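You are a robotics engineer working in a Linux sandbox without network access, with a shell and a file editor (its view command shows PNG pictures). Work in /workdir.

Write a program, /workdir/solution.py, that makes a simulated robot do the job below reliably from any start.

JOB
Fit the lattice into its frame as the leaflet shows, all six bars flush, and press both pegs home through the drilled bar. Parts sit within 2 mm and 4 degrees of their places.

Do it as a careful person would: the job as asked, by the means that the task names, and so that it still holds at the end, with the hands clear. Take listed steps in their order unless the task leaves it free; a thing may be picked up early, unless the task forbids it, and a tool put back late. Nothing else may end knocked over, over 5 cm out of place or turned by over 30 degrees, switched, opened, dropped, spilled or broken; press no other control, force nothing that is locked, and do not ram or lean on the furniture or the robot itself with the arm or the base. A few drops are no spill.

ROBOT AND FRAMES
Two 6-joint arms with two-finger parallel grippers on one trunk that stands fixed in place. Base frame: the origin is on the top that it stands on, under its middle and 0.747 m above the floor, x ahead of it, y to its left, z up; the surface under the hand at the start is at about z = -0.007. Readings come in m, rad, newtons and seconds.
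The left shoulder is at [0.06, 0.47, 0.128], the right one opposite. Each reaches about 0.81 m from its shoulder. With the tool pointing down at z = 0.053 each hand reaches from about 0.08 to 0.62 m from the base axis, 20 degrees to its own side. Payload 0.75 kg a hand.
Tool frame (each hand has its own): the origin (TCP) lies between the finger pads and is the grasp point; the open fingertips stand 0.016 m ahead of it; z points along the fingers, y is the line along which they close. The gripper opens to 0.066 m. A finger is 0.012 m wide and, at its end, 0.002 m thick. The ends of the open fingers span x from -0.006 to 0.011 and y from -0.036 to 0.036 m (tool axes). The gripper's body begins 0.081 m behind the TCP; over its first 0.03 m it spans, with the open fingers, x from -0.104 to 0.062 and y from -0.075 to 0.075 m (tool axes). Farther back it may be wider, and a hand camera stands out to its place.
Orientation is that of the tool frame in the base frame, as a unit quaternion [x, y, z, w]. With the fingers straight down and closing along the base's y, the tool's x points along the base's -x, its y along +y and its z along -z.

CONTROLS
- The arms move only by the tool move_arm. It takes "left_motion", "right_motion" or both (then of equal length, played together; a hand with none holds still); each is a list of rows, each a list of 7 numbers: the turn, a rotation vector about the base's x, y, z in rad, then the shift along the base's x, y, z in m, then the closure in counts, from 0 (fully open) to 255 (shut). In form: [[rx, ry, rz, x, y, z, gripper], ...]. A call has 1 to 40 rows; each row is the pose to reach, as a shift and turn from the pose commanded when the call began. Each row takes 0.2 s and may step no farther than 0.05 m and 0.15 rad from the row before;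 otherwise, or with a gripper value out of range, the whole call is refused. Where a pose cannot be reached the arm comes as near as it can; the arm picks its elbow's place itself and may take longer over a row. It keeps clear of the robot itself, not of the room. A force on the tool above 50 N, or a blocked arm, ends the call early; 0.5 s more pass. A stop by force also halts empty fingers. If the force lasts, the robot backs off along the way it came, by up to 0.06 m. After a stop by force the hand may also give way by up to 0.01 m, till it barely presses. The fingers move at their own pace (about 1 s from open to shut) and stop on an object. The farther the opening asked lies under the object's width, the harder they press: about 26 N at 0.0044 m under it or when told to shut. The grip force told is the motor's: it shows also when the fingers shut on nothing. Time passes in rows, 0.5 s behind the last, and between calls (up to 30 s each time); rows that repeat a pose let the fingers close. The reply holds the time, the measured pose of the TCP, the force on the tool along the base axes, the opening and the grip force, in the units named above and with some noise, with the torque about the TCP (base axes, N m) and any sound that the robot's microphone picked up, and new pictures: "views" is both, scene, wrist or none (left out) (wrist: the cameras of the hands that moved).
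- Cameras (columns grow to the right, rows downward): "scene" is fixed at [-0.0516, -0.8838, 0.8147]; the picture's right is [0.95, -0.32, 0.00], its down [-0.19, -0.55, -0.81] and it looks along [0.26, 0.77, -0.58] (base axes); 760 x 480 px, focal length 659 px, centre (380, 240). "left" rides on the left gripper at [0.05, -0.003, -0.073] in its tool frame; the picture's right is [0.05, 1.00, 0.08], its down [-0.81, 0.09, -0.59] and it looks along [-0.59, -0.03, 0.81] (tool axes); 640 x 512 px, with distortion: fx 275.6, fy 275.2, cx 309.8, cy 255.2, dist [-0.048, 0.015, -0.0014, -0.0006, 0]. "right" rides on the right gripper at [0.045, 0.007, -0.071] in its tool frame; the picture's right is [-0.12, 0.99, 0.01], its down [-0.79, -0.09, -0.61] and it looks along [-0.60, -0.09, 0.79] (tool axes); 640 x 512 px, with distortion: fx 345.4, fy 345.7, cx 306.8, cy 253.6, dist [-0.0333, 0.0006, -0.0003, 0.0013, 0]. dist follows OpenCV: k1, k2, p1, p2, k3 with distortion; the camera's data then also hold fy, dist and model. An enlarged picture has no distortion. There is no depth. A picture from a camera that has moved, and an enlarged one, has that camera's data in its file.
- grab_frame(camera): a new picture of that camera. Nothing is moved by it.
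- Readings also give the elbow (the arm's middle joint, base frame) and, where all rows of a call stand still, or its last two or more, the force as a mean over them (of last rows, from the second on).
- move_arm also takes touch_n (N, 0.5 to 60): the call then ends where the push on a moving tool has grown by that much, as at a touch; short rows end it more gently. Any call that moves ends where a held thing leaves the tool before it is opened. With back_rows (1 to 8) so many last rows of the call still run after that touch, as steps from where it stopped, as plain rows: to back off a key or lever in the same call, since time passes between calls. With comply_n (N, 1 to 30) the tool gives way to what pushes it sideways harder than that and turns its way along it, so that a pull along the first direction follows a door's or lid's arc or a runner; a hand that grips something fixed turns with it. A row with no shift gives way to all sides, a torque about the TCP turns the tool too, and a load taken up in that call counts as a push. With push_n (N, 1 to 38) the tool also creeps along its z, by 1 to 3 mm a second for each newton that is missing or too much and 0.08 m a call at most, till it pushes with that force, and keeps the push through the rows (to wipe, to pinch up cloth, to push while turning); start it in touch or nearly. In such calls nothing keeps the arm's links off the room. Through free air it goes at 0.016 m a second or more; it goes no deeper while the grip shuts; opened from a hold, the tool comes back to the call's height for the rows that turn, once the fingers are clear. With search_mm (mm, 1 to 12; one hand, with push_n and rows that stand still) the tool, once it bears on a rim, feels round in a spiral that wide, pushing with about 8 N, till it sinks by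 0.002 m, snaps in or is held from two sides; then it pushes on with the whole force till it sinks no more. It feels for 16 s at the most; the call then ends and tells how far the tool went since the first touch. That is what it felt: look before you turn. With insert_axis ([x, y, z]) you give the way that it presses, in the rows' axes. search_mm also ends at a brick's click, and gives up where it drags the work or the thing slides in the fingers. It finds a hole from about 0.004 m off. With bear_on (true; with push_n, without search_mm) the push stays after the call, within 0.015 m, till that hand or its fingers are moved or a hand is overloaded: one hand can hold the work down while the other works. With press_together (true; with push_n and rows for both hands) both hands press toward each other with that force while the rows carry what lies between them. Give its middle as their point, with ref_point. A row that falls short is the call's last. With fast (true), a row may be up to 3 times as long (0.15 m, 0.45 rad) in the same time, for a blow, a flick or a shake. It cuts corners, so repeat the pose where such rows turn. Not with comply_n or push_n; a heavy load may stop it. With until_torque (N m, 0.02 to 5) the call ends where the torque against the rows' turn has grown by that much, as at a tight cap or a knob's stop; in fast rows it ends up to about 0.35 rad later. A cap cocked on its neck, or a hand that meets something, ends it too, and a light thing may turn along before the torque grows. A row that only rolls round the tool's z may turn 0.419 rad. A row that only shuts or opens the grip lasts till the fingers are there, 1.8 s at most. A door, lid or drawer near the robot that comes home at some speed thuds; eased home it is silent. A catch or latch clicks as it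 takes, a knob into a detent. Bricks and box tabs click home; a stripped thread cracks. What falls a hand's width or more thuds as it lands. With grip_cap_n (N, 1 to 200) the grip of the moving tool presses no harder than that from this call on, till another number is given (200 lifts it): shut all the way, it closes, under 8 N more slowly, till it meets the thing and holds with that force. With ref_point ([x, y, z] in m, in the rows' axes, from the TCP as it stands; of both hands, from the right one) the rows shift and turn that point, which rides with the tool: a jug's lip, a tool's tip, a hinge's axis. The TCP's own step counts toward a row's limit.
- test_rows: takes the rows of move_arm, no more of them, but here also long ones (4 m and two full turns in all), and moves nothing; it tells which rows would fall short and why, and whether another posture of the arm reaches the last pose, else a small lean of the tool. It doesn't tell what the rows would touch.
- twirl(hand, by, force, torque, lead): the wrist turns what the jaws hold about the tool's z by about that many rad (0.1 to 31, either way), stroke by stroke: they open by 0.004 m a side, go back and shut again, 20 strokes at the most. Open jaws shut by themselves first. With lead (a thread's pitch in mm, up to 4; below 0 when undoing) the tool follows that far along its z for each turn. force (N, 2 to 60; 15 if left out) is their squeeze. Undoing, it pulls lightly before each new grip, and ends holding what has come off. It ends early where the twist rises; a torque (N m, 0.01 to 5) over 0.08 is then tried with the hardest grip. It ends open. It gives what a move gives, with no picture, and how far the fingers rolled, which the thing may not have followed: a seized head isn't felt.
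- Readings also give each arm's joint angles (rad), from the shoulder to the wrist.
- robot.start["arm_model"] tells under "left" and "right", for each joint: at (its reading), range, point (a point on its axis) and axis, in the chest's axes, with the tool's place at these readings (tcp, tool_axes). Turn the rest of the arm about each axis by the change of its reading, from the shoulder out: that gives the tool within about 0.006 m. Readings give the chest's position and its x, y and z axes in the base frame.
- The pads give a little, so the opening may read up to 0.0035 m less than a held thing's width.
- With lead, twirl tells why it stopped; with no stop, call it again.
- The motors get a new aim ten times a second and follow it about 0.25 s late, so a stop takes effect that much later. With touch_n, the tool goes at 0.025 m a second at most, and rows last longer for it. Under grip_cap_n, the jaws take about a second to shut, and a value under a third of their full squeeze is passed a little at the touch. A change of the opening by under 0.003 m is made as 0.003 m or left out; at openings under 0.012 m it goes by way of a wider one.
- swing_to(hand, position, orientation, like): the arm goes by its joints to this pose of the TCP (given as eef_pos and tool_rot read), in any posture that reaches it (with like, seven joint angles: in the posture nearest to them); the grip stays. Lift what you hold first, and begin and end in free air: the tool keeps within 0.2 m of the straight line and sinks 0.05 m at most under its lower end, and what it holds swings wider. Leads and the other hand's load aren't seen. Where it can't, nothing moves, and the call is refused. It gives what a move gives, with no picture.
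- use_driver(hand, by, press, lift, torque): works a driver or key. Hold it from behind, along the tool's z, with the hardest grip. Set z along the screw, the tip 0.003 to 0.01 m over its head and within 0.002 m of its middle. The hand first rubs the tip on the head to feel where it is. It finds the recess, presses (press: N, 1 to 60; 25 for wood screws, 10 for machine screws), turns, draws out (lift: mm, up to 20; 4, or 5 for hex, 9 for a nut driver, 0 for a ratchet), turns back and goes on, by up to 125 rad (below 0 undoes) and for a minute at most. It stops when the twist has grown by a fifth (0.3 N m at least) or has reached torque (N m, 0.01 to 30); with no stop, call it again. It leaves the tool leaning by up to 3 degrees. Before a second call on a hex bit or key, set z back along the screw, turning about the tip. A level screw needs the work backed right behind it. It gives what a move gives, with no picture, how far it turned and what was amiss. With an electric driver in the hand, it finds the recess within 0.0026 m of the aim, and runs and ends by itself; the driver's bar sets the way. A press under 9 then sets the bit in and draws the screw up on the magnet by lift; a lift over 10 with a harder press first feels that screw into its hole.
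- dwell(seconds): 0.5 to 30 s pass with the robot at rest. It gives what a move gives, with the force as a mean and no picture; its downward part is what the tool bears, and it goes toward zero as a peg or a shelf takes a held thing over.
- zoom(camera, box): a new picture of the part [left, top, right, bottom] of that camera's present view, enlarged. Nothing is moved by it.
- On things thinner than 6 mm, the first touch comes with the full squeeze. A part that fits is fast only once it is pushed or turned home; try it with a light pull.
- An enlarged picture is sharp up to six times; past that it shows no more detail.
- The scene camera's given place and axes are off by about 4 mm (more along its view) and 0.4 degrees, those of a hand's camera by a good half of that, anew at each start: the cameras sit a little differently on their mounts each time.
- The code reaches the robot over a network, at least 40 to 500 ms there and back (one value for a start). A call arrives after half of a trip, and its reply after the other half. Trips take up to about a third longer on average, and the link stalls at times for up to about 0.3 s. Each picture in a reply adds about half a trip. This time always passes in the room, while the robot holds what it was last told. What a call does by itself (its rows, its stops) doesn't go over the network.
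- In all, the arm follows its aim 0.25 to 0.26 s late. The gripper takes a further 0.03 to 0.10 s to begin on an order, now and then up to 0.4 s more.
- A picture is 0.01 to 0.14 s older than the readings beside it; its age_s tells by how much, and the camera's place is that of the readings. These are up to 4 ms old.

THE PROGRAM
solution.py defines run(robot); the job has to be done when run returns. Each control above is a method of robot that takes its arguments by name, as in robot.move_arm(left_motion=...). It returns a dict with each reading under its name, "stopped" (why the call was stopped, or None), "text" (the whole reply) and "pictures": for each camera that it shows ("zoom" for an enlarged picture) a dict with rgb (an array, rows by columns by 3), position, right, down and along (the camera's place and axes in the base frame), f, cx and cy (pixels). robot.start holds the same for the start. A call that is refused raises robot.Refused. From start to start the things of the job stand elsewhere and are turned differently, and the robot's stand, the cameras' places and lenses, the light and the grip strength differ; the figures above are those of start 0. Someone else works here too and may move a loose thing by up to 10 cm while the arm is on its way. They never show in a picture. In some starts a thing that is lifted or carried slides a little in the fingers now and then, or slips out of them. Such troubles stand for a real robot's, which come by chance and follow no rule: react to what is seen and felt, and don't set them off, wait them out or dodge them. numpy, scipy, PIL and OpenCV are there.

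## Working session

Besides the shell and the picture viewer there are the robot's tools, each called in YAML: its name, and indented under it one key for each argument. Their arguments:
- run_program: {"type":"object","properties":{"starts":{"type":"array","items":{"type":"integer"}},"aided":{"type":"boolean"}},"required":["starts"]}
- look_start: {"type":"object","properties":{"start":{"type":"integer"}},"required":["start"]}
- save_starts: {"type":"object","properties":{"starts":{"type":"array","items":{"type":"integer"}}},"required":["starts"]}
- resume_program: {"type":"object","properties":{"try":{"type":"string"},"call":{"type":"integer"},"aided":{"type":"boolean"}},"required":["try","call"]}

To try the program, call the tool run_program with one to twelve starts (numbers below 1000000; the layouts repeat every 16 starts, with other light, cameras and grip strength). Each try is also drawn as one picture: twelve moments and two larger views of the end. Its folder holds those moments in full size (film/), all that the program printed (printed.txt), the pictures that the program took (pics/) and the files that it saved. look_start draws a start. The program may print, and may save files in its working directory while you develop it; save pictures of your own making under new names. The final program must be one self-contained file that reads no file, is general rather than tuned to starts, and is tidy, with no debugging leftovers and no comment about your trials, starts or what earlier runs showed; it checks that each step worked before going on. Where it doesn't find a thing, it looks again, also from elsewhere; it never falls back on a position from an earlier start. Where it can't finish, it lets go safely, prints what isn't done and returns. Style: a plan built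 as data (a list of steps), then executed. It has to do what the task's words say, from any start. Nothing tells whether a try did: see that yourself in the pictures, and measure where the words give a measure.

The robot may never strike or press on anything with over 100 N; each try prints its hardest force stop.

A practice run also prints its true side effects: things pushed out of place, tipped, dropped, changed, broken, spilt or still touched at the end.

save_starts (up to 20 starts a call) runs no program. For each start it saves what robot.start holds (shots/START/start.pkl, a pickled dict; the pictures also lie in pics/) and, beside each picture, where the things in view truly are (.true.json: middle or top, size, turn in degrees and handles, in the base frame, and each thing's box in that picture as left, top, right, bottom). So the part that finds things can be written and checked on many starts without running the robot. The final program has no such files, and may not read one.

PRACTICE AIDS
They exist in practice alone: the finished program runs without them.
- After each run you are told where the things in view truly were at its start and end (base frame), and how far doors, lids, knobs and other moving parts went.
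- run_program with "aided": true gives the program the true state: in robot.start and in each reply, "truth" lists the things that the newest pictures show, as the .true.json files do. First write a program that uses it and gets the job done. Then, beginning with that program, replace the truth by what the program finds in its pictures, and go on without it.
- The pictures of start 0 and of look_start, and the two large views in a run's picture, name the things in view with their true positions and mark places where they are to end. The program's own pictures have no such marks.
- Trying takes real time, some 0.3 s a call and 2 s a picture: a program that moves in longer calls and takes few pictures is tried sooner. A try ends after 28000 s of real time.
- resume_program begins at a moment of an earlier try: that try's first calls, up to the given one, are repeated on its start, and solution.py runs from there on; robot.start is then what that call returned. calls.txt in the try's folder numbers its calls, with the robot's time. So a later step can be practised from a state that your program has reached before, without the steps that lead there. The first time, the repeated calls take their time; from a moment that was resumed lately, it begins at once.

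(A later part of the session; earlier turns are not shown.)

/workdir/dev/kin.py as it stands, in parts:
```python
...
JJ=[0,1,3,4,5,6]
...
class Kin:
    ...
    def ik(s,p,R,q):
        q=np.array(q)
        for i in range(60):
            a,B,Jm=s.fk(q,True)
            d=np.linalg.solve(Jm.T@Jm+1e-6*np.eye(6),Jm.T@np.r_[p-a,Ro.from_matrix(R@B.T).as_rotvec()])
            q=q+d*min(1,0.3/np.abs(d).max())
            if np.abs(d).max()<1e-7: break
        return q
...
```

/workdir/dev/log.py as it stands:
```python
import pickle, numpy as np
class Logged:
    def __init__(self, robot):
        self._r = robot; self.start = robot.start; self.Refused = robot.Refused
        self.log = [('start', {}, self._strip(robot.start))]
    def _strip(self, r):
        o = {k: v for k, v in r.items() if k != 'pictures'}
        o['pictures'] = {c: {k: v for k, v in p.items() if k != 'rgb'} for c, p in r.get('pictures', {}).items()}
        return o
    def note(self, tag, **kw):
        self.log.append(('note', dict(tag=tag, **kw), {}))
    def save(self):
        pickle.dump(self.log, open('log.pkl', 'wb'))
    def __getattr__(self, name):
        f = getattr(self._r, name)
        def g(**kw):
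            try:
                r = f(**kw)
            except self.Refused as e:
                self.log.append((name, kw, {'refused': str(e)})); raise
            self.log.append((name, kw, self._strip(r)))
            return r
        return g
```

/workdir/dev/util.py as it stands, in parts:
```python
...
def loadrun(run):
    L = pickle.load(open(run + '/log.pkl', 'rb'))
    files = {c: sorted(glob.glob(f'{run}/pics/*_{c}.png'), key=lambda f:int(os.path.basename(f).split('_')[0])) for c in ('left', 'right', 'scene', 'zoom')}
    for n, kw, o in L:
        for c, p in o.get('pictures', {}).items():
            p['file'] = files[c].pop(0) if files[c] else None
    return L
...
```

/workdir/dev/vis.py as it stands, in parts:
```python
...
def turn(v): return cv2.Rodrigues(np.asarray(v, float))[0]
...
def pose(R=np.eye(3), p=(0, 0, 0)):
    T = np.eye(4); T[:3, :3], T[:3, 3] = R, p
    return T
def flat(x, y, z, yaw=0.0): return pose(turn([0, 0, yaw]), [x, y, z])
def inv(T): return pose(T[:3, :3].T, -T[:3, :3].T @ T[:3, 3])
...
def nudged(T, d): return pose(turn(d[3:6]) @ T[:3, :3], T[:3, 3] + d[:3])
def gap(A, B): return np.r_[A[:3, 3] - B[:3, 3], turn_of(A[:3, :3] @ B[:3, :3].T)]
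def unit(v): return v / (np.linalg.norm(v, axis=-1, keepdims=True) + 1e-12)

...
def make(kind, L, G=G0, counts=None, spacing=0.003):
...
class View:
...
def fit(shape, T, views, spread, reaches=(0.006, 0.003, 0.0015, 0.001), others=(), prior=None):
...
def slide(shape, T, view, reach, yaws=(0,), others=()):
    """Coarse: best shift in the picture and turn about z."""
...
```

View /workdir/start0/pics/000_scene.png

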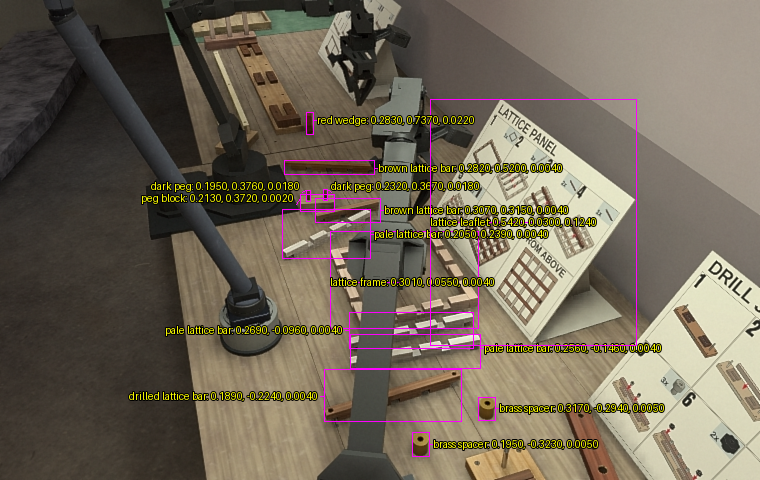

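```bash
cd /workdir && cat dev/cal4.py dev/an3.py dev/mont.py; ls shots/7 v; python3 -c "
import json,glob
for f in glob.glob('shots/7/*scene*.true.json')+glob.glob('shots/7/pics/*scene*.true.json'):
    print(f); print(json.dumps(json.load(open(f)))[:3500])
"
```

```text
from vis import *; from util import *; from kin import *
def chain(K,q):
    M=K.M;R=np.eye(3);t=np.zeros(3);out=[]
    for k,j in enumerate(JJ):
        a=unit(np.array(M['axis'][j]));p=np.array(M['point'][j])
        Rj=turn(a*(q[k]-M['at'][j]))
        out.append((R@a,R@p+t+K.c,R))
        t=t+R@(p-Rj@p);R=R@Rj
    return out
for h in ('left','right'):
    rows=[];ys=[];info=[]
    for ri,r in enumerate((7,23,39)):
        O=pickle.load(open(f'runs/005_start{r}/poses.pkl','rb')); st=loadrun(f'runs/005_start{r}')[0][2]
        if ri==0: K=Kin(st,h)
        D=[]
        for p,P,sup,c,kw,o in O:
            if c==h and sup>0.9:
                rd=pose(Rotation.from_matrix(np.column_stack([p['right'],p['down'],p['along']])).as_matrix(),p['position'])
                E=pose(Rotation.from_quat(o[h+'_tool_rot']).as_matrix(),o[h+'_eef_pos'])
                D.append((rd,P,E,np.array(o[h+'_joint angles'])[JJ]))
        qp=D[0][3]
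        for rd,P,E,q in D[:16]:
            C=chain(K,q); c=rd[:3,3]
            tw=lambda a,p: np.r_[np.cross(a,c-p),a]
            com=E[:3,3]-0.11*E[:3,2]; z=np.array([0,0,-1.])
            tau=lambda j,pt: np.cross(pt-C[j][1],z)@C[j][0]
            f={}
            f['off']=[tw(a,p)*0.04 for a,p,R in C]
            f['cam']=[np.r_[E[:3,i],0,0,0]*0.004*(k==ri) for k in range(3) for i in range(3)]+[np.r_[0,0,0,E[:3,i]]*0.004*(k==ri) for k in range(3) for i in range(3)]
            f['base']=[np.r_[e,0,0,0]*0.001 for e in np.eye(3)]+[tw(np.array([0,0,1.]),np.array([.317,.042,0]))*0.006]
            f['sag']=[tw(*C[j][:2])*tau(j,com)*0.04 for j in (1,2,3,4)]+[tw(*C[1][:2])*tau(1,C[2][1])*0.04]
            f['skew']=[tw(R[:,i],p)*0.01 for a,p,R in C for i in range(3)]
            f['len']=[np.r_[R[:,i],0,0,0]*0.002 for a,p,R in C for i in range(3)]
            f['gain']=[tw(a,p)*0.01*x for (a,p,R),x in zip(C,q)]
            f['back']=[tw(a,p)*0.005*np.sign(x) for (a,p,R),x in zip(C,q-qp)]
            f['gback']=[tw(*C[j][:2])*np.tanh(tau(j,com)/0.003)*0.01 for j in (3,4)]
            f['toolrot']=[tw(E[:3,i],E[:3,3])*0.04 for i in range(3)]
            f['worldrot']=[tw(e,E[:3,3])*0.04 for e in np.eye(3)]
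            qp=q; rows.append(f); ys.append(gap(P,rd)); info.append(q)
    w=np.tile(1/np.array([.0003]*3+[.0008]*3),len(ys)); y=np.concatenate(ys)
    for use in (['off'],['off','sag'],['off','sag','skew'],['off','sag','len'],['off','sag','gain'],['off','sag','back'],['off','sag','gback'],['off','sag','toolrot'],['off','sag','worldrot'],['off','sag','skew','len','gain']):
        names=use+['cam','base']
        A=np.vstack([np.array(sum([f[k] for k in names],[])).T for f in rows])
        x=np.linalg.solve((A*w[:,None]**2).T@A+np.eye(A.shape[1]),A.T@(w*w*y))
        e=(y-A@x).reshape(-1,6)
        print(h,use,e.std(0)*1e3,'|x|2 %.0f'%(x@x), x[:17] if len(use)<4 and use[-1] not in('skew','len') else '')
names=['off','cam','base']
A=np.vstack([np.array(sum([f[k] for k in names],[])).T for f in rows]); w2=w.copy()
for it in range(20):
    x=np.linalg.solve((A*w2[:,None]**2).T@A+np.eye(A.shape[1]),A.T@(w2*w2*y)); e=(y-A@x).reshape(-1,6)
    w2=w/np.repeat(np.sqrt(1+((e*w[:6])**2).sum(1)/6),6)
for i in list(range(16))+list(range(32,48)):
    print(i,info[i],e[i]*1e3,np.linalg.lstsq(np.array(rows[i]['off']).T/0.04*w[:6,None],e[i]*w[:6],rcond=None)[0]*1e3)
import sys,time
from vis import *; from util import *; from mont import mont
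run=sys.argv[1]
L=loadrun(run)
F=make('frame',0.248); T0=flat(0.317,0.042,0.007,np.radians(-82))
ims=[];out=[]
for n,kw,o in L[1:]:
    for c,p in o.get('pictures',{}).items():
        v=View(withrgb(p)); t=time.time()
        if c=='zoom' and kw['camera']!='scene': T=last
        else:
            s=slide(F,T0,v,0.035,np.radians([-4,-2,0,2,4]))
            if s[0]<0: continue
            T=s[1]
        T,cov,sup,d=fit(F,T,[v],[.02]*3+[.06]*3,(0.008,0.006,0.004,0.003,0.002,0.001,0.001))
        last=T
        if cov is None: continue
        v.pose=T0@inv(T)@v.pose
        e=gap(v.pose,v.read)
        print(p['file'][-13:],'sup %.2f rms %.2f n %d'%(sup,d['rms'],len(d['o'])),e[:3]*1e3,np.degrees(e[3:]),np.sqrt(np.diag(cov))*1e3,'%.2f'%(time.time()-t))
        out.append((p,v.pose,sup,c,kw,o))
        ims.append(dots(big(v),v.project(apply(T0,F.points[visible(F,T0,v)]))))
pickle.dump(out,open(run+'/poses.pkl','wb'))
mont([ims[i] for i in (2,8,20,30)],'v/a.png',2,800)
import sys
from PIL import Image, ImageDraw
def mont(fs,out,cols=3,w=512):
    ims=[Image.open(f).convert('RGB') if isinstance(f,str) else Image.fromarray(f) for f in fs]
    h=max(int(i.height*w/i.width) for i in ims)
    M=Image.new('RGB',(cols*w,h*((len(ims)+cols-1)//cols)))
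    for j,i in enumerate(ims):
        t=i.resize((w,int(i.height*w/i.width)),Image.LANCZOS)
        if isinstance(fs[j],str): ImageDraw.Draw(t).text((3,3),fs[j].split('/')[-1],fill=(255,255,0))
        M.paste(t,(w*(j%cols),h*(j//cols)))
    M.save(out)
if __name__=='__main__': mont(sys.argv[4:],sys.argv[1],int(sys.argv[2]),int(sys.argv[3]))
shots/7:
pics
start.pkl

v:
a.png
scene0.png
scene1.png
scene2.png
scene3.png
z0.png
z1.png
z2.png
shots/7/pics/000_scene.true.json
{"time_s": 0.0, "things": [{"name": "lattice frame", "centre": [0.317, 0.042, 0.007], "size": [0.248, 0.248, 0.024], "yaw": -82.0, "tilt": 0, "foot_top_z": [-0.005, 0.019], "box": [226, 191, 437, 355]}, {"name": "pale lattice bar", "centre": [0.356, 0.414, 0.007], "size": [0.248, 0.016, 0.024], "yaw": 22.0, "tilt": 0, "foot_top_z": [-0.005, 0.019], "box": [190, 115, 272, 189]}, {"name": "pale lattice bar", "centre": [0.301, 0.257, 0.007], "size": [0.248, 0.016, 0.024], "yaw": 6.0, "tilt": 0, "foot_top_z": [-0.005, 0.019], "box": [194, 166, 307, 240]}, {"name": "pale lattice bar", "centre": [0.295, -0.219, 0.007], "size": [0.248, 0.016, 0.024], "yaw": -176.0, "tilt": 0, "foot_top_z": [-0.005, 0.019], "box": [367, 317, 492, 429]}, {"name": "brown lattice bar", "centre": [0.32, -0.118, 0.007], "size": [0.248, 0.016, 0.024], "yaw": 5.0, "tilt": 0, "foot_top_z": [-0.005, 0.019], "box": [337, 271, 454, 372]}, {"name": "drilled lattice bar", "centre": [0.346, -0.176, 0.007], "size": [0.248, 0.016, 0.024], "yaw": -3.0, "tilt": 0, "foot_top_z": [-0.005, 0.019], "box": [369, 289, 499, 381]}, {"name": "brown lattice bar", "centre": [0.297, 0.219, 0.007], "size": [0.248, 0.016, 0.024], "yaw": -177.0, "tilt": 0, "foot_top_z": [-0.005, 0.019], "box": [201, 178, 319, 251]}, {"name": "dark peg", "centre": [0.145, 0.344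, 0.024], "size": [0.008, 0.008, 0.036], "yaw": -48.0, "tilt": 0, "foot_top_z": [0.006, 0.041], "box": [147, 201, 155, 215]}, {"name": "dark peg", "centre": [0.187, 0.341, 0.024], "size": [0.008, 0.008, 0.036], "yaw": 171.0, "tilt": 0, "foot_top_z": [0.006, 0.041], "box": [169, 192, 177, 206]}, {"name": "guide bar", "centre": [0.507, -0.47, 0.003], "size": [0.296, 0.033, 0.016], "yaw": -86.0, "tilt": 0, "foot_top_z": [-0.005, 0.011], "box": [619, 371, 760, 480]}, {"name": "brass spacer", "centre": [0.375, -0.306, 0.006], "size": [0.021, 0.021, 0.022], "yaw": -113.0, "tilt": 0, "foot_top_z": [-0.005, 0.017]}, {"name": "short rail blank", "centre": [0.262, -0.575, 0.006], "size": [0.191, 0.014, 0.021], "yaw": -51.0, "tilt": 0, "foot_top_z": [-0.005, 0.016]}, {"name": "drill jig leaflet", "centre": [0.668, -0.511, 0.132], "size": [0.434, 0.199, 0.274], "yaw": -83.0, "tilt": 0, "foot_top_z": [-0.005, 0.269], "box": [587, 137, 760, 428]}, {"name": "peg block", "centre": [0.166, 0.343, 0.006], "size": [0.084, 0.038, 0.021], "yaw": -4.0, "tilt": 0, "foot_top_z": [-0.005, 0.016], "box": [138, 194, 192, 232]}, {"name": "bush block", "centre": [0.412, -0.768, 0.005], "size": [0.122, 0.034, 0.021], "yaw": 7.0, "tilt": 0, "foot_top_z": [-0.005, 0.016]}]}
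```

```bash
cd /workdir && cat dev/an6.py; cat > dev/an7.py <<'E'
from vis import *; from util import *; from kin import *
np.set_printoptions(precision=6)
L=loadrun('runs/005_start7')
o=L[5][2]
print({k:v for k,v in o.items() if k not in('pictures',)})
print(L[0][2]['arm_model'])
for n,kw,o in L:
    if o.get('pictures'): p=o['pictures']; 
    if 'left' in o.get('pictures',{}): q=o['pictures']['left']
print(q)
K=Kin(L[0][2],'left')
for n,kw,o in L[5:300:30]:
    if 'left_eef_pos' in o:
        q=np.array(o['left_joint angles'])[JJ]
        print(((K.ik(np.array(o['left_eef_pos']),Ro.from_quat(o['left_tool_rot']).as_matrix(),q)-q)*1e3).round(1))
E
PYTHONPATH=dev python3 dev/an7.py
```

```text
import pickle,sys
from kin import *
np.set_printoptions(precision=2,suppress=True,linewidth=250)
for run in sys.argv[1:]:
  L=pickle.load(open(run+'/log.pkl','rb'))
  for h in ('left','right'):
    K=Kin(L[0][2],h); Q=[];C=[];W=[];p=None
    for n,kw,o in L[1:]:
        if n=='swing_to' and kw['hand']==h: p=np.array(kw['position']);R=Ro.from_quat(kw['orientation']).as_matrix()
        elif n=='move_arm' and h+'_motion' in kw and p is not None: r=kw[h+'_motion'][-1];p=p+r[3:6];R=Ro.from_rotvec(r[:3]).as_matrix()@R
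        else: continue
        q=np.array(o[h+'_joint angles'])[JJ]; Q.append(q); C.append(K.ik(p,R,q)); W.append(np.r_[o[h+'_ft_force'],o[h+'_torque']])
    if len(Q)<5: continue
    Q,C,W=map(np.array,(Q,C,W))
    if len(Q)>100:
        m=slice(2,230)
        A=np.vstack([np.c_[np.linalg.inv(K.fk(q,True)[2].T)*(q-c),np.eye(6)] for q,c in zip(Q[m],C[m])]).reshape(-1,6,12)
        for nm,sl in (('force',slice(0,3)),('torque',slice(3,6))):
            x=np.linalg.lstsq(A[:,sl].reshape(-1,12),W[m][:,sl].ravel(),rcond=None)[0]
            print(run,h,nm,x,(A[:,sl]@x-W[m][:,sl]).std(0))
    if '005_start7' in run:
        for i in range(len(Q)-(18 if h=='left' else 22),len(Q)):
            print(Q[i],np.sign(Q[i]-Q[i-1]).astype(int),((Q[i]-C[i])*1e3).round(),K.fk(Q[i],True)[2][2,1:5])Traceback (most recent call last):
  File "/workdir/dev/an7.py", line 1, in <module>
    from vis import *; from util import *; from kin import *
    ^^^^^^^^^^^^^^^^^
  File "/workdir/dev/vis.py", line 2, in <module>
    import cv2
ModuleNotFoundError: No module named 'cv2'
```

```bash
cd /workdir && echo $PYTHONPATH; python3 dev/an7.py; python3 dev/an6.py runs/005_start7
```

```text
{'stopped': None, 'text': "clock: 7.1\nleft_eef_pos: [0.2979, 0.067, 0.0628]\nleft_tool_rot: [0.001, 1.0, 0.011, -0.008]\nleft_ft_force: [-4.5, 8.7, -0.1]\nleft_torque: [0.05, 0.06, -0.09]\nleft_opening: 0.066\nleft_gripper_force: 0.0\nleft_joint angles: [1.037, 0.482, 0.0, 1.442, 0.002, 1.246, 1.033]\nleft_elbow: [0.1579, 0.305, 0.3659]\nright_eef_pos: [0.3002, -0.3999, 0.2484]\nright_tool_rot: [-0.002, 1.0, -0.002, -0.003]\nright_ft_force: [0.8, 0.5, 2.6]\nright_torque: [-0.06, -0.02, 0.03]\nright_opening: 0.066\nright_gripper_force: 0.0\nright_joint angles: [0.284, -0.353, 0.0, 1.862, -0.002, 1.639, 0.279]\nright_elbow: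 [0.014, -0.4831, 0.43]\nleft joints allow a turn about the tool's z of: [4.014, -1.92]\nchest position: [-0.0, -0.0001, 0.1278]\nchest axes: [[1.0, 0.0, 0.0], [0.0, 1.0, 0.0], [0.0, 0.0, 1.0]]", 'clock': 7.1, 'left_eef_pos': [0.2979, 0.067, 0.0628], 'left_tool_rot': [0.001, 1.0, 0.011, -0.008], 'left_ft_force': [-4.5, 8.7, -0.1], 'left_torque': [0.05, 0.06, -0.09], 'left_opening': 0.066, 'left_gripper_force': 0.0, 'left_joint angles': [1.037, 0.482, 0.0, 1.442, 0.002, 1.246, 1.033], 'left_elbow': [0.1579, 0.305, 0.3659], 'right_eef_pos': [0.3002, -0.3999, 0.2484], 'right_tool_rot': [-0.002, 1.0, -0.002, -0.003], 'right_ft_force': [0.8, 0.5, 2.6], 'right_torque': [-0.06, -0.02, 0.03], 'right_opening': 0.066, 'right_gripper_force': 0.0, 'right_joint angles': [0.284, -0.353, 0.0, 1.862, -0.002, 1.639, 0.279], 'right_elbow': [0.014, -0.4831, 0.43], "left joints allow a turn about the tool's z of": [4.014, -1.92], 'chest position': [-0.0, -0.0001, 0.1278], 'chest axes': [[1.0, 0.0, 0.0], [0.0, 1.0, 0.0], [0.0, 0.0, 1.0]]}
{'left': {'at': [0.6435, -0.12235, 0.0, 1.46398, -0.00052, 1.82125, 0.64123], 'range': [[-3.05433, 3.05433], [-1.81514, 1.22173], [0.0, 0.0], [0.03491, 3.10669], [-3.05433, 3.05433], [-1.8326, 2.19911], [-3.05433, 3.05433]], 'point': [[0.06, 0.47, -0.048], [0.06, 0.47, 0.0], [0.06, 0.47, 0.0], [0.078, 0.4565, 0.3051], [0.2338, 0.3397, 0.3505], [0.3117, 0.2812, 0.3732], [0.31, 0.2826, 0.2685]], 'axis': [[0.0, 0.0, -1.0], [0.5999, 0.8, 0.0], [0.0, 0.0, 0.0], [0.5999, 0.8, 0.0], [-0.7791, 0.5843, -0.2271], [0.5999, 0.8001, 0.0005], [0.0168, -0.0132, 0.9998]], 'slides': [False, False, False, False, False, False, False], 'tcp': [0.3085, 0.2839, 0.1735], 'tool_axes': [[-0.9999, 0.0012, 0.016], [0.0014, 0.9999, 0.0131], [-0.016, 0.0132, -0.9998]]}, 'right': {'at':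 [0.00297, -0.06528, 0.0, 1.73468, -0.00279, 1.49261, 0.00401], 'range': [[-3.05433, 3.05433], [-1.81514, 1.22173], [0.0, 0.0], [0.03491, 3.10669], [-3.05433, 3.05433], [-1.8326, 2.19911], [-3.05433, 3.05433]], 'point': [[0.06, -0.47, -0.048], [0.06, -0.47, 0.0], [0.06, -0.47, 0.0], [0.0999, -0.4699, 0.3033], [0.2989, -0.4693, 0.2836], [0.3984, -0.469, 0.2737], [0.3963, -0.4693, 0.169]], 'axis': [[0.0, 0.0, 1.0], [-0.003, 1.0, 0.0], [0.0, 0.0, 0.0], [-0.003, 1.0, 0.0], [0.9951, 0.003, -0.0984], [-0.0033, 1.0, -0.0027], [-0.0204, -0.0028, -0.9998]], 'slides': [False, False, False, False, False, False, False], 'tcp': [0.3944, -0.4695, 0.074], 'tool_axes': [[-0.9998, 0.0017, 0.0196], [0.0016, 1.0, -0.0028], [-0.0197, -0.0028, -0.9998]]}}
{'position': array([0.3718, 0.1653, 0.2666]), 'right': array([ 0.7943, -0.5941,  0.1266]), 'down': array([-0.5702, -0.6577,  0.4921]), 'along': array([-0.2091, -0.4632, -0.8613]), 'f': 349.6, 'cx': 324.7, 'cy': 243.6, 'fy': 350.2, 'dist': array([ 0.0106, -0.0271,  0.0001, -0.0013,  0.    ]), 'model': 'radial', 'age_s': 0.11, 'file': 'runs/005_start7/pics/288_left.png'}
[-0.5  0.4 -0.6  1.3 -0.7 -0.5]
[ 0.4  0.9 -0.6 -1.2  1.   1.3]
[ 0.4 -0.4 -0.2  0.6  2.3 -0.3]
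[-0.  -0.1  1.6 -0.3 -1.2 -0.8]
[-0.6  0.8  0.5  0.9 -1.1  0.2]
[ 0.7  0.8  0.3 -1.3  0.5  0.3]
[-0.5  1.3 -0.9  0.1 -0.7 -1.4]
[-0.6  0.4  0.1  0.9 -1.3 -0.6]
[-0.4  0.1  0.   0.4 -0.6 -1.5]
[ 0.  -0.1 -1.1  0.2 -0.4 -0.9]
runs/005_start7 left force [  34.86  146.96   59.81  328.27 -168.05   -1.02   -2.56    3.83    2.      0.      0.      0.  ] [1.41 2.37 1.66]
runs/005_start7 left torque [10.51 -6.71  1.58 -8.28  0.77  5.   -0.    0.    0.    0.11  0.02  0.03] [0.07 0.07 0.07]
[1.04 0.5  1.45 0.02 1.24 1.03] [0 0 0 0 0 0] [ -4.  15.  16.   6. -11. -17.] [-0.47 -0.27  0.    0.01]
[0.98 0.61 0.89 0.24 1.77 1.3 ] [-1  1 -1  1  1  1] [ -1.   1.  40.   2. -16. -16.] [-0.5  -0.27  0.05  0.02]
[0.72 0.35 1.36 0.54 1.52 0.84] [-1 -1  1  1 -1 -1] [-6. 24. 17. -1. -7. -1.] [-0.44 -0.28  0.1   0.02]
[0.79 0.36 1.25 0.43 1.62 0.78] [ 1  1 -1 -1  1 -1] [-10.   6.  23.   4.  -0.  -3.] [-0.44 -0.28  0.08  0.02]
[ 1.19  0.2   1.5  -0.05  1.35  1.03] [ 1 -1  1 -1 -1  1] [-7. 21. 16.  8. -7. -7.] [-0.43 -0.32 -0.01 -0.02]
[1.08 0.29 1.37 0.04 1.48 0.72] [-1  1 -1  1  1 -1] [ -1.   1.  35.   2. -10.  -0.] [-0.44 -0.3   0.01  0.  ]
[0.78 0.18 1.59 0.38 1.36 0.17] [-1 -1  1  1 -1 -1] [-6. 26.  9. -1. -0. -4.] [-0.41 -0.3   0.07  0.  ]
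[0.83 0.02 1.74 0.28 1.27 0.07] [ 1 -1  1 -1 -1 -1] [-12.  29.   5.   3.   6.  -4.] [-0.38 -0.32  0.05 -0.02]
[0.92 0.04 1.62 0.14 1.41 0.04] [ 1  1 -1 -1  1 -1] [-11.   4.  28.   2.  -2.   1.] [-0.38 -0.31  0.03 -0.02]
[ 1.03  0.64  0.73 -0.02  2.03 -0.04] [ 1  1 -1 -1  1 -1] [-9.  1. 35.  2. -9.  6.] [-0.47 -0.24 -0.    0.05]
[ 0.71  0.18  1.5   0.28  1.5  -0.54] [-1 -1  1  1 -1 -1] [-3. 28.  9. -7. -2.  2.] [-0.4  -0.29  0.05  0.01]
[ 0.77  0.4   1.19  0.2   1.71 -0.61] [ 1  1 -1 -1  1 -1] [-12.   4.  28.  -4.  -2.  -3.] [-0.44 -0.27  0.04  0.03]
[ 1.03  0.37  1.13 -0.11  1.75 -0.56] [ 1 -1 -1 -1  1  1] [-7. 29. 24.  1. -3. -8.] [-0.44 -0.28 -0.02  0.02]
[ 0.77  0.1   1.73  0.21  1.17 -1.04] [-1 -1  1  1 -1 -1] [-3. 29.  2. -5.  7. -2.] [-0.41 -0.32  0.04 -0.03]
[ 0.74  0.03  1.74  0.19  1.18 -1.23] [-1 -1  1 -1  1 -1] [-4. 27.  6. -0.  0. -5.] [-0.4  -0.33  0.03 -0.04]
[ 0.9   0.45  1.02 -0.03  1.74 -1.18] [ 1  1 -1 -1  1  1] [ -8.   3.  39.  -0. -13.   1.] [-0.47 -0.29 -0.01  0.01]
[ 0.91  0.26  1.35 -0.05  1.44 -1.33] [ 1 -1  1 -1 -1 -1] [-8. 30.  9. -0. -0.  5.] [-0.45 -0.32 -0.01 -0.02]
[ 0.28 -0.34  1.87 -0.    1.63  0.27] [-1 -1  1  1  1  1] [ -0.  14.   9.  -2.  -8. -12.] [-0.25 -0.3  -0.    0.  ]
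[1.18 0.25 1.42 0.09 1.14 1.51] [ 1  1 -1  1 -1  1] [ -7.   8.  18.   6.   2. -10.] [-0.5  -0.36  0.02 -0.07]
[1.02 0.84 0.33 0.32 1.95 1.33] [-1  1 -1  1  1 -1] [  40.  -10.    0.  -28. -105.   96.] [-0.54 -0.28  0.05 -0.01]
[ 1.28  0.62  0.79 -0.05  1.68  1.31] [ 1 -1  1 -1 -1 -1] [  54. -275.  600.  -57. -396.   78.] [-0.53 -0.31 -0.01 -0.01]
[0.85 0.38 1.35 0.53 1.34 0.66] [-1 -1  1  1 -1 -1] [  17. -152.  335.   14. -266.  -10.] [-0.48 -0.31  0.1  -0.01]
[ 1.28  0.51  0.99 -0.07  1.58  0.96] [ 1  1 -1 -1  1  1] [  40. -272.  545.  -13. -375.   94.] [-0.51 -0.31 -0.01 -0.01]
[0.89 0.43 1.26 0.45 1.41 0.37] [-1 -1  1  1 -1 -1] [   4. -169.  355.   49. -271.  -18.] [-0.49 -0.31  0.09 -0.01]
[1.02 0.12 1.63 0.27 1.14 0.29] [ 1 -1  1 -1 -1 -1] [  -0. -108.  238.   73. -207.    6.] [-0.44 -0.35  0.05 -0.05]
[1.11 0.83 0.41 0.11 2.   0.32] [ 1  1 -1 -1  1  1] [ -10.  -21.    0.  105. -133.  117.] [-0.52 -0.26  0.02  0.02]
[1.03 0.66 0.75 0.19 1.82 0.1 ] [-1 -1  1  1 -1 -1] [ -26. -291.  600.  123. -419.   75.] [-0.51 -0.28  0.04  0.02]
[ 0.82  0.04  1.81  0.47  1.09 -0.52] [-1 -1  1  1 -1 -1] [ -66. -119.  267.  219. -156. -116.] [-0.41 -0.33  0.08 -0.03]
[ 0.89  0.78  0.53  0.35  2.   -0.27] [ 1  1 -1 -1  1  1] [ -57. -292.  600.  170. -360.   65.] [-0.51 -0.25  0.06  0.03]
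[ 0.84  0.4   1.37  0.41  1.37 -0.75] [-1 -1  1  1 -1 -1] [ -61. -105.  289.  196. -142.  -59.] [-0.47 -0.3   0.08  0.  ]
[ 1.21  0.36  1.2  -0.12  1.55 -0.48] [ 1 -1 -1 -1  1  1] [ -39. -159.  312.  189. -177.   70.] [-0.47 -0.31 -0.02 -0.01]
[ 0.89  0.27  1.54  0.3   1.2  -1.05] [-1 -1  1  1 -1 -1] [-68. -52. 164. 216. -26. -81.] [-0.46 -0.32  0.05 -0.02]
[ 1.11  0.3   1.37 -0.04  1.34 -0.91] [ 1  1 -1 -1  1  1] [-55. -95. 183. 206. -57. -12.] [-0.47 -0.32 -0.01 -0.03]
[ 0.8   0.27  1.55  0.4   1.2  -1.55] [-1 -1  1  1 -1 -1] [-63. -11.  92. 183.  86. -80.] [-0.46 -0.32  0.07 -0.02]
[0.82 0.04 1.9  0.36 1.4  0.82] [ 1 -1  1 -1  1  1] [  18. -198.  290.   -7. -266.   52.] [-0.32 -0.24  0.07  0.04]
[ 1.03  0.24  1.69 -0.08  1.62 -0.42] [ 1  1 -1 -1  1 -1] [ -57. -129.  207.  160. -139.   56.] [-0.33 -0.2  -0.01  0.08]
[ 0.78  0.55  1.2  -0.18  1.76 -0.69] [-1  1 -1 -1  1 -1] [ -61. -146.  276.  186. -140.   94.] [-0.43 -0.22 -0.03  0.07]
[ 0.59  0.02  2.12  0.05  1.14 -0.92] [-1 -1  1  1 -1 -1] [-120.  -51.  119.  190.  -40. -123.] [-0.29 -0.22  0.01  0.03]
[ 0.79 -0.2   2.37  0.08  1.1  -0.74] [ 1 -1  1  1 -1  1] [-134.  -85.  144.  192.  -70. -142.] [-0.22 -0.22  0.01  0.03]
[-0.97 -0.65  1.95  0.2   1.87 -0.85] [-1 -1 -1  1  1 -1] [-451.  -37.   81.  199.  -13. -332.] [-0.15 -0.28  0.04  0.01]
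```

```bash
cd /workdir && cat > dev/arm.py <<'E'

JOINTS = [0, 1, 3, 4, 5, 6]
SAG = np.array([0, 0.016, 0.016, 0, 0, 0])
DRAG = np.array([0.004, 0.012, 0.010, 0.003, 0.004, 0.004])
DOWN = np.diag([-1.0, 1, -1])
def wrap(a, period=2 * np.pi): return (a + period / 2) % period - period / 2
def yaw_of(T): return np.arctan2(T[1, 0], T[0, 0])
def shifted(T, d): return pose(T[:3, :3], T[:3, 3] + d)
def raised(T, dz): return shifted(T, [0, 0, dz])
def hand_turn(yaw, pitch=0.0, roll=0.0): return turn([0, 0, yaw]) @ turn([0, pitch, 0]) @ turn([roll, 0, 0]) @ DOWN

class Arm:
    def __init__(self, robot, side):
        self.robot, self.side = robot, side
        self.sign = 1 if side == 'left' else -1
        model, chest = robot.start['arm_model'][side], np.array(robot.start['chest position'])
        self.rest, self.range, self.points, self.axes = [np.array(model[k], float)[JOINTS] for k in ('at', 'range', 'point', 'axis')]
        self.points, self.axes = self.points + chest, unit(self.axes)
        self.tip = pose(Rotation.from_matrix(np.transpose(model['tool_axes'])).as_matrix(), model['tcp'] + chest)
        self.bias, self.mount, self.sag = np.zeros(6), np.zeros(6), SAG.copy()
        self.closure = 0
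        self.note(robot.start)
        self.lens = inv(self.fk(self.q)[0]) @ View(robot.start['pictures'][side]).read
        self.order = self.fk(self.q - SAG)[0]
    def fk(self, q):
        R, t, axes, points = np.eye(3), np.zeros(3), [], []
        for a, p, d in zip(self.axes, self.points, q - self.rest):
            axes.append(R @ a); points.append(R @ p + t)
            R = R @ turn(a * d)
            t = points[-1] - R @ p
        T = pose(R, t) @ self.tip
        return T, np.c_[np.cross(axes, T[:3, 3] - points), axes].T
    def ik(self, T, q=None):
        if q is None:
            d = T[:3, 3] - 0.2 * T[:3, 2] - self.points[1]
            az = np.arctan2(d[1], d[0])
            q = np.array([-self.sign * az, 0.2, 1.5, 0, 1.4, self.sign * wrap(np.arctan2(-T[0, 1], T[1, 1]) - az)])
        for _ in range(40):
            S, J = self.fk(q)
            d = np.linalg.solve(J.T @ J + 1e-6 * np.eye(6), J.T @ gap(T, S))
            q = q + d * min(1, 0.4 / (np.abs(d).max() + 1e-12))
            q[2] = max(q[2], 0.25)
            if np.abs(d).max() < 1e-5: break
        return q
    def note(self, reply):
        s = self.side
        self.reply = reply
        read = pose(Rotation.from_quat(reply[s + '_tool_rot']).as_matrix(), reply[s + '_eef_pos'])
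        if s in reply.get('pictures', {}) and hasattr(self, 'lens'):
            self.view = View(reply['pictures'][s])
            read = self.view.read @ inv(self.lens)
        self.q = self.ik(read, np.array(reply[s + '_joint angles'])[JOINTS])
        self.force = np.array(reply[s + '_ft_force']); self.opening = reply[s + '_opening']
    @property
    def tool(self): return self.fk(self.q + self.bias)[0]
    def camera(self, q):
        T, J = self.fk(q + self.bias)
        C = T @ nudged(self.lens, self.mount)
        J = np.c_[J, np.kron(np.eye(2), T[:3, :3])]
        J[:3, :6] += np.cross(J[3:, :6].T, C[:3, 3] - T[:3, 3]).T
        return C, J
    def place(self, view):
        if not hasattr(view, 'q'): view.q = self.ik(view.read @ inv(self.lens), self.q); view.arm = self
        view.pose = self.camera(view.q)[0]
        return view
    def play(self, poses, **kw):
        for i in range(0, len(poses), 40):
            part = poses[i:i + 40]
            rows = [[*np.roll(gap(T, self.order), 3).tolist(), self.closure] for T in part]
            reply = self.robot.move_arm(**{self.side + '_motion': rows}, **(kw if i + 40 >= len(poses) else {}))
            self.order = part[-1]
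            self.note(reply)
            if reply['stopped']: print('STOP', reply['stopped']); break
        return reply
    def go(self, *goals, step=0.04, hold=0, learn=True, **kw):
        q0 = last = self.q; sent = self.ik(self.order, self.q); poses = []
        for G in goals:
            q = self.ik(G) - self.bias
            way = np.clip((q - last) / 0.002, -1, 1); moved = q - last
            aim = q - self.sag + DRAG * way
            d = np.abs(aim - sent)
            mid = [self.fk(sent + (aim - sent) * s)[0] for s in np.linspace(0, 1, 9)]
            g = np.array([gap(a, b) for a, b in zip(mid[1:], mid)])
            n = max(1, int(np.ceil(8 * max(np.linalg.norm(g[:, :3], axis=1).max() / step, np.linalg.norm(g[:, 3:], axis=1).max() / (3.2 * step)))))
            poses += [self.fk(sent + (aim - sent) * (i + 1) / n)[0] for i in range(n)]
            sent, before, last = aim, last, q
        reply = self.play(poses + poses[-1:] * hold, **kw)
        if learn:
            lag = self.q - sent
            self.sag = np.where(np.abs(self.q - before) > 0.004, lag + DRAG * np.sign(self.q - before), np.clip(self.sag, lag - DRAG, lag + DRAG))
        return reply
    def grip(self, opening, **kw):
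        self.closure = float(np.clip(255 * (1 - opening / 0.066), 0, 255))
        return self.play([self.order] * 2, **kw)
    def look(self, G=None):
        if G is None: return self.place(View(self.robot.grab_frame(camera=self.side)['pictures'][self.side]))
        self.go(G, hold=2, views='wrist')
        return self.place(self.view)

def calibrate(arms, sightings, frame, L):
    """sightings: (view, frame pose in camera, cov, L used)."""
    prior = np.r_[np.tile([0.04] * 6 + [0.003] * 3 + [0.004] * 3, 2), 1, 1, 1, 1, 1]
    for _ in range(5):
        x = np.concatenate([np.r_[a.bias, a.mount] for a in arms] + [np.zeros(5)])
        H, g, errs = np.diag(prior ** -2.0), -x / prior ** 2, []
        for view, Z, cov, used in sightings:
            k = 12 * arms.index(view.arm)
            C, Jc = view.arm.camera(view.q)
            S = C @ pose(Z[:3, :3], Z[:3, 3] * L / used)
            r = S[:3, 3] - C[:3, 3]
            lever = np.eye(6); lever[:3, 3:] = np.cross(np.eye(3), r).T
            J = np.zeros((6, 29)); J[:, k:k + 12] = lever @ Jc; J[[0, 1, 2, 5], [24, 25, 26, 27]] = -1; J[:3, 28] = r
            W = np.linalg.inv(cov + lever @ np.diag([0.0005 ** 2] * 3 + [0.002 ** 2] * 3) @ lever.T)
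            e = gap(S, frame); m = e @ W @ e; errs.append(m)
            W = W / (1 + m / 20)
            H += J.T @ W @ J; g -= J.T @ W @ e
        d = np.linalg.solve(H, g)
        for a, k in zip(arms, (0, 12)): a.bias = a.bias + d[k:k + 6]; a.mount = a.mount + d[k + 6:k + 12]
        frame = nudged(frame, np.r_[d[24:27], 0, 0, d[27]]); L *= 1 + d[28]
    return frame, L, errs, np.sqrt(np.diag(np.linalg.inv(H)))
E
cat > dev/exp3.py <<'E'
np.set_printoptions(precision=2, suppress=True, linewidth=200)
def truth(robot,name): return [flat(*t['centre'],np.radians(t['yaw'])) for t in robot.start['truth'] if t['name']==name]
def see(shape,T,v,reach=0.03,yaws=(-4,-2,0,2,4),others=(),spread=[.02]*3+[.06]*3):
    if reach: T=slide(shape,T,v,reach,np.radians(yaws),others)[1]
    return fit(shape,T,[v],spread,(0.006,0.004,0.003,0.002,0.001,0.001),others)
def setup(r):
    a,b=arms=[Arm(r,'left'),Arm(r,'right')]
    L=[t['size'][0] for t in r.start['truth'] if t['name']=='lattice frame'][0]
    FT=truth(r,'lattice frame')[0]; F=make('frame',L); S=[]
    for arm,other in ((b,a),(a,b)):
        sg=arm.sign
        other.go(pose(hand_turn(0),[0.28,-0.35*sg,0.22]))
        for yaw,pitch,roll,dist in ((0,20,0,0.3),(40,5,10,0.27),(80,15,-10,0.32),(130,10,0,0.26)):
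            R=turn([-sg*0.25,0,0])@hand_turn(-sg*np.radians(yaw),np.radians(pitch),np.radians(roll))
            p=FT[:3,3]-R@np.array([-0.42,0,0.9])*dist-R@[0.05,0,-0.073]; p[0]=np.clip(p[0],0.2,0.36)
            while arm.ik(pose(R,p))[2]<0.7: p[1]+=sg*0.01
            v=arm.look(pose(R,p))
            T,cov,sup,d=see(F,FT,v)
            if sup>0.8: S.append((v,inv(v.pose)@T,cov,L))
            FT,L2,errs,sd=calibrate(arms,S,FT,L) if len(S)>2 else (FT,L,0,0)
    print('L',L2,'frame',FT[:3,3]*1e3,np.degrees(yaw_of(FT)),np.array(errs)); print(a.bias*1e3,a.mount*1e3,b.bias*1e3,b.mount*1e3); print(sd*1e3)
    return a,b,FT,L2
def run(robot):
    r=Logged(robot)
    try:
        a,b,FT,L=setup(r); F=make('frame',L); B=make('pale',L); P=0.229*L; H=0.0975*L
        BT=min(truth(r,'pale lattice bar'),key=lambda T:abs(T[1,3]-0.25))
        BT=flat(*BT[:2,3],FT[2,3],wrap(yaw_of(BT),np.pi))
        hold=pose(DOWN,[-P/2,0,H/2+0.001])
        a.closure=120
        v=a.look(raised(BT@hold,0.09))
        T,cov,sup,d=see(B,BT,v,0.01,(0,),spread=[.01,.01,.001,.003,.003,.05]); print('bar',sup,gap(T,BT)*1e3); BT=T
        G=BT@hold
        for dz in (0.03,0.012,0): a.go(raised(G,dz),step=0.015); print(gap(a.tool,raised(G,dz))*1e3,a.sag*1e3)
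        a.grip(0,views='wrist'); print(a.opening,gap(a.tool,G)*1e3)
        slot=flat(*FT[:3,3],wrap(yaw_of(FT),np.pi/2))
        a.go(raised(G,0.06),raised(slot@hold,0.06)); 
        va=a.look(raised(slot@hold,H+0.012)); print(gap(a.tool,raised(slot@hold,H+0.012))*1e3)
        R=hand_turn(np.radians(80),np.radians(-5)); 
        vb=b.look(pose(R,FT[:3,3]-R@b.lens[:3,2]*0.36-R@b.lens[:3,3]))
        vz=b.place(View(r.zoom(camera='right',box=[140,112,500,400])['pictures']['zoom']))
        r.note('state',a=(a.bias,a.mount,a.order,a.sag,a.lens),b=(b.bias,b.mount,b.order,b.sag,b.lens),FT=FT,L=L)
        for v in (va,vb,vz):
            BT=a.tool@inv(hold)
            T1,c1,s1,d=see(F,FT,v,0,others=[(B,BT)],spread=[.003]*3+[.01]*3)
            T2,c2,s2,d=see(B,BT,v,0,spread=[.003]*3+[.03]*3)
            print(s1,s2,gap(T1,FT)*1e3,gap(T2,BT)*1e3,'\n  rel',gap(inv(slot)@FT@inv(T1)@T2,np.eye(4))*1e3,np.sqrt(np.diag(c1+c2))*1e3)
    finally:
        r.save()
E
cat dev/log.py dev/vis.py dev/arm.py dev/exp3.py > solution.py
```

```text
(no output)
```

run_program:
  starts: [7]
  aided: true

```text
start 7: the program ran to its end; ended at 47 s after 19 calls; force stops 0; side effects: lt low1 is still touched; picture: runs/006_start7/film.png
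truly, at the start (base frame, m): lattice frame middle [0.317, 0.042, 0.007], turned -82.0 degrees; pale lattice bar middle [0.356, 0.414, 0.007], turned 22.0 degrees; pale lattice bar middle [0.301, 0.257, 0.007], turned 6.0 degrees; pale lattice bar middle [0.295, -0.219, 0.007], turned -176.0 degrees; brown lattice bar middle [0.32, -0.118, 0.007], turned 5.0 degrees; drilled lattice bar middle [0.346, -0.176, 0.007], turned -3.0 degrees; brown lattice bar middle [0.297, 0.219, 0.007], turned -177.0 degrees; dark peg middle [0.145, 0.344, 0.024], turned -48.0 degrees; dark peg middle [0.187, 0.341, 0.024], turned 171.0 degrees; guide bar middle [0.507, -0.47, 0.003], turned -86.0 degrees; brass spacer middle [0.375, -0.306, 0.006], turned -113.0 degrees; short rail blank middle [0.262, -0.575, 0.006], turned -51.0 degrees; drill jig leaflet middle [0.668, -0.511, 0.132], turned -83.0 degrees; peg block middle [0.166, 0.343, 0.006], turned -4.0 degrees; bush block middle [0.412, -0.768, 0.005], turned 7.0 degrees
truly, at the end (base frame, m): lattice frame middle [0.317, 0.042, 0.007], turned -82.0 degrees; pale lattice bar middle [0.356, 0.414, 0.007], turned 22.0 degrees; pale lattice bar middle [0.321, 0.042, 0.042], turned 8.0 degrees; pale lattice bar middle [0.295, -0.219, 0.007], turned -176.0 degrees; brown lattice bar middle [0.32, -0.118, 0.007], turned 5.0 degrees; drilled lattice bar middle [0.346, -0.176, 0.007], turned -3.0 degrees; brown lattice bar middle [0.297, 0.219, 0.007], turned -177.0 degrees; dark peg middle [0.145, 0.344, 0.024], turned -48.0 degrees; dark peg middle [0.187, 0.341, 0.024], turned 171.0 degrees; lattice leaflet middle [0.591, -0.001, 0.132], turned -86.0 degrees; brass spacer middle [0.285, -0.376, 0.006], turned -67.0 degrees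; peg block middle [0.166, 0.343, 0.006], turned -4.0 degrees
L 0.24906577482318767 frame [318.43  44.4    8.61] -81.41488740969388 [0.93 0.97 2.79 0.83 0.09 0.54 0.43 0.54]
[  3.43   1.43  -5.49 -24.4    4.07   0.77] [-2.46 -0.36  4.02 -1.39 -1.03  0.03] [-19.67  -0.99   2.63  58.74 -14.57 -47.26] [ 1.88  0.43 -0.73  1.62  2.05 -0.51]
[3.81 5.39 7.02 1.65 4.66 6.67 0.79 0.49 1.68 1.68 1.52 3.97 3.5  7.65 8.55 2.03 3.58 6.65 0.95 0.49 1.88 1.98 1.69 3.97 1.73 1.24 1.94 3.61 6.08]
bar 0.9698492462311558 [0.64 1.72 0.9  0.31 0.46 7.94]
[ 1.13  0.06 -2.21  4.67  3.19 -3.67] [-0.56 31.33  6.49  7.81 -1.02 -9.82]
[ 0.84  0.48  0.24  2.3  -2.36  3.17] [-1.48 31.46  5.27  4.52  0.03 -4.87]
[-0.85 -0.23  0.48 -2.37  1.98 -1.64] [-1.48 28.96  6.54  8.65  0.99 -8.78]
0.015 [-2.33  1.05 -1.09  1.72  6.08 -3.15]
[ 1.57 -0.67 -0.58  0.69 -3.1  -0.76]
0.8536585365853658 0.8152866242038217 [ 0.08  0.02 -0.01  0.69 -2.26  1.35] [ 2.53  0.33 -0.32 -0.74 30.06  1.03] 
  rel [ 4.04 -0.96 35.47  3.64 29.01 -1.1 ] [ 0.44  0.38  0.46 14.54  6.45  2.85]
0.7781155015197568 0.862876254180602 [-0.48  0.65  0.44  0.28  1.92 -0.15] [ 2.19  1.91 -0.78 31.84 31.91 -8.4 ] 
  rel [ 4.26 -0.04 34.58 35.88 21.79 -9.05] [ 0.26  0.67  0.78 11.15  7.64  6.3 ]
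0.8080645161290323 0.9065743944636678 [-0.51  0.74  0.35  0.28  1.94  0.12] [ 2.24  2.16 -1.02 32.54 31.91 -8.53] 
  rel [ 4.37  0.1  34.43 36.58 21.66 -9.44] [0.17 0.44 0.5  6.75 4.83 3.98]
```

```bash
cd /workdir && ls runs/006_start7/pics/*.png | tail -5 && python3 dev/mont.py v/a.png 3 600 $(ls runs/006_start7/pics/*.png | tail -5)
```

```text
runs/006_start7/pics/016_left.png
runs/006_start7/pics/021_left.png
runs/006_start7/pics/024_left.png
runs/006_start7/pics/025_right.png
runs/006_start7/pics/027_zoom.png
```

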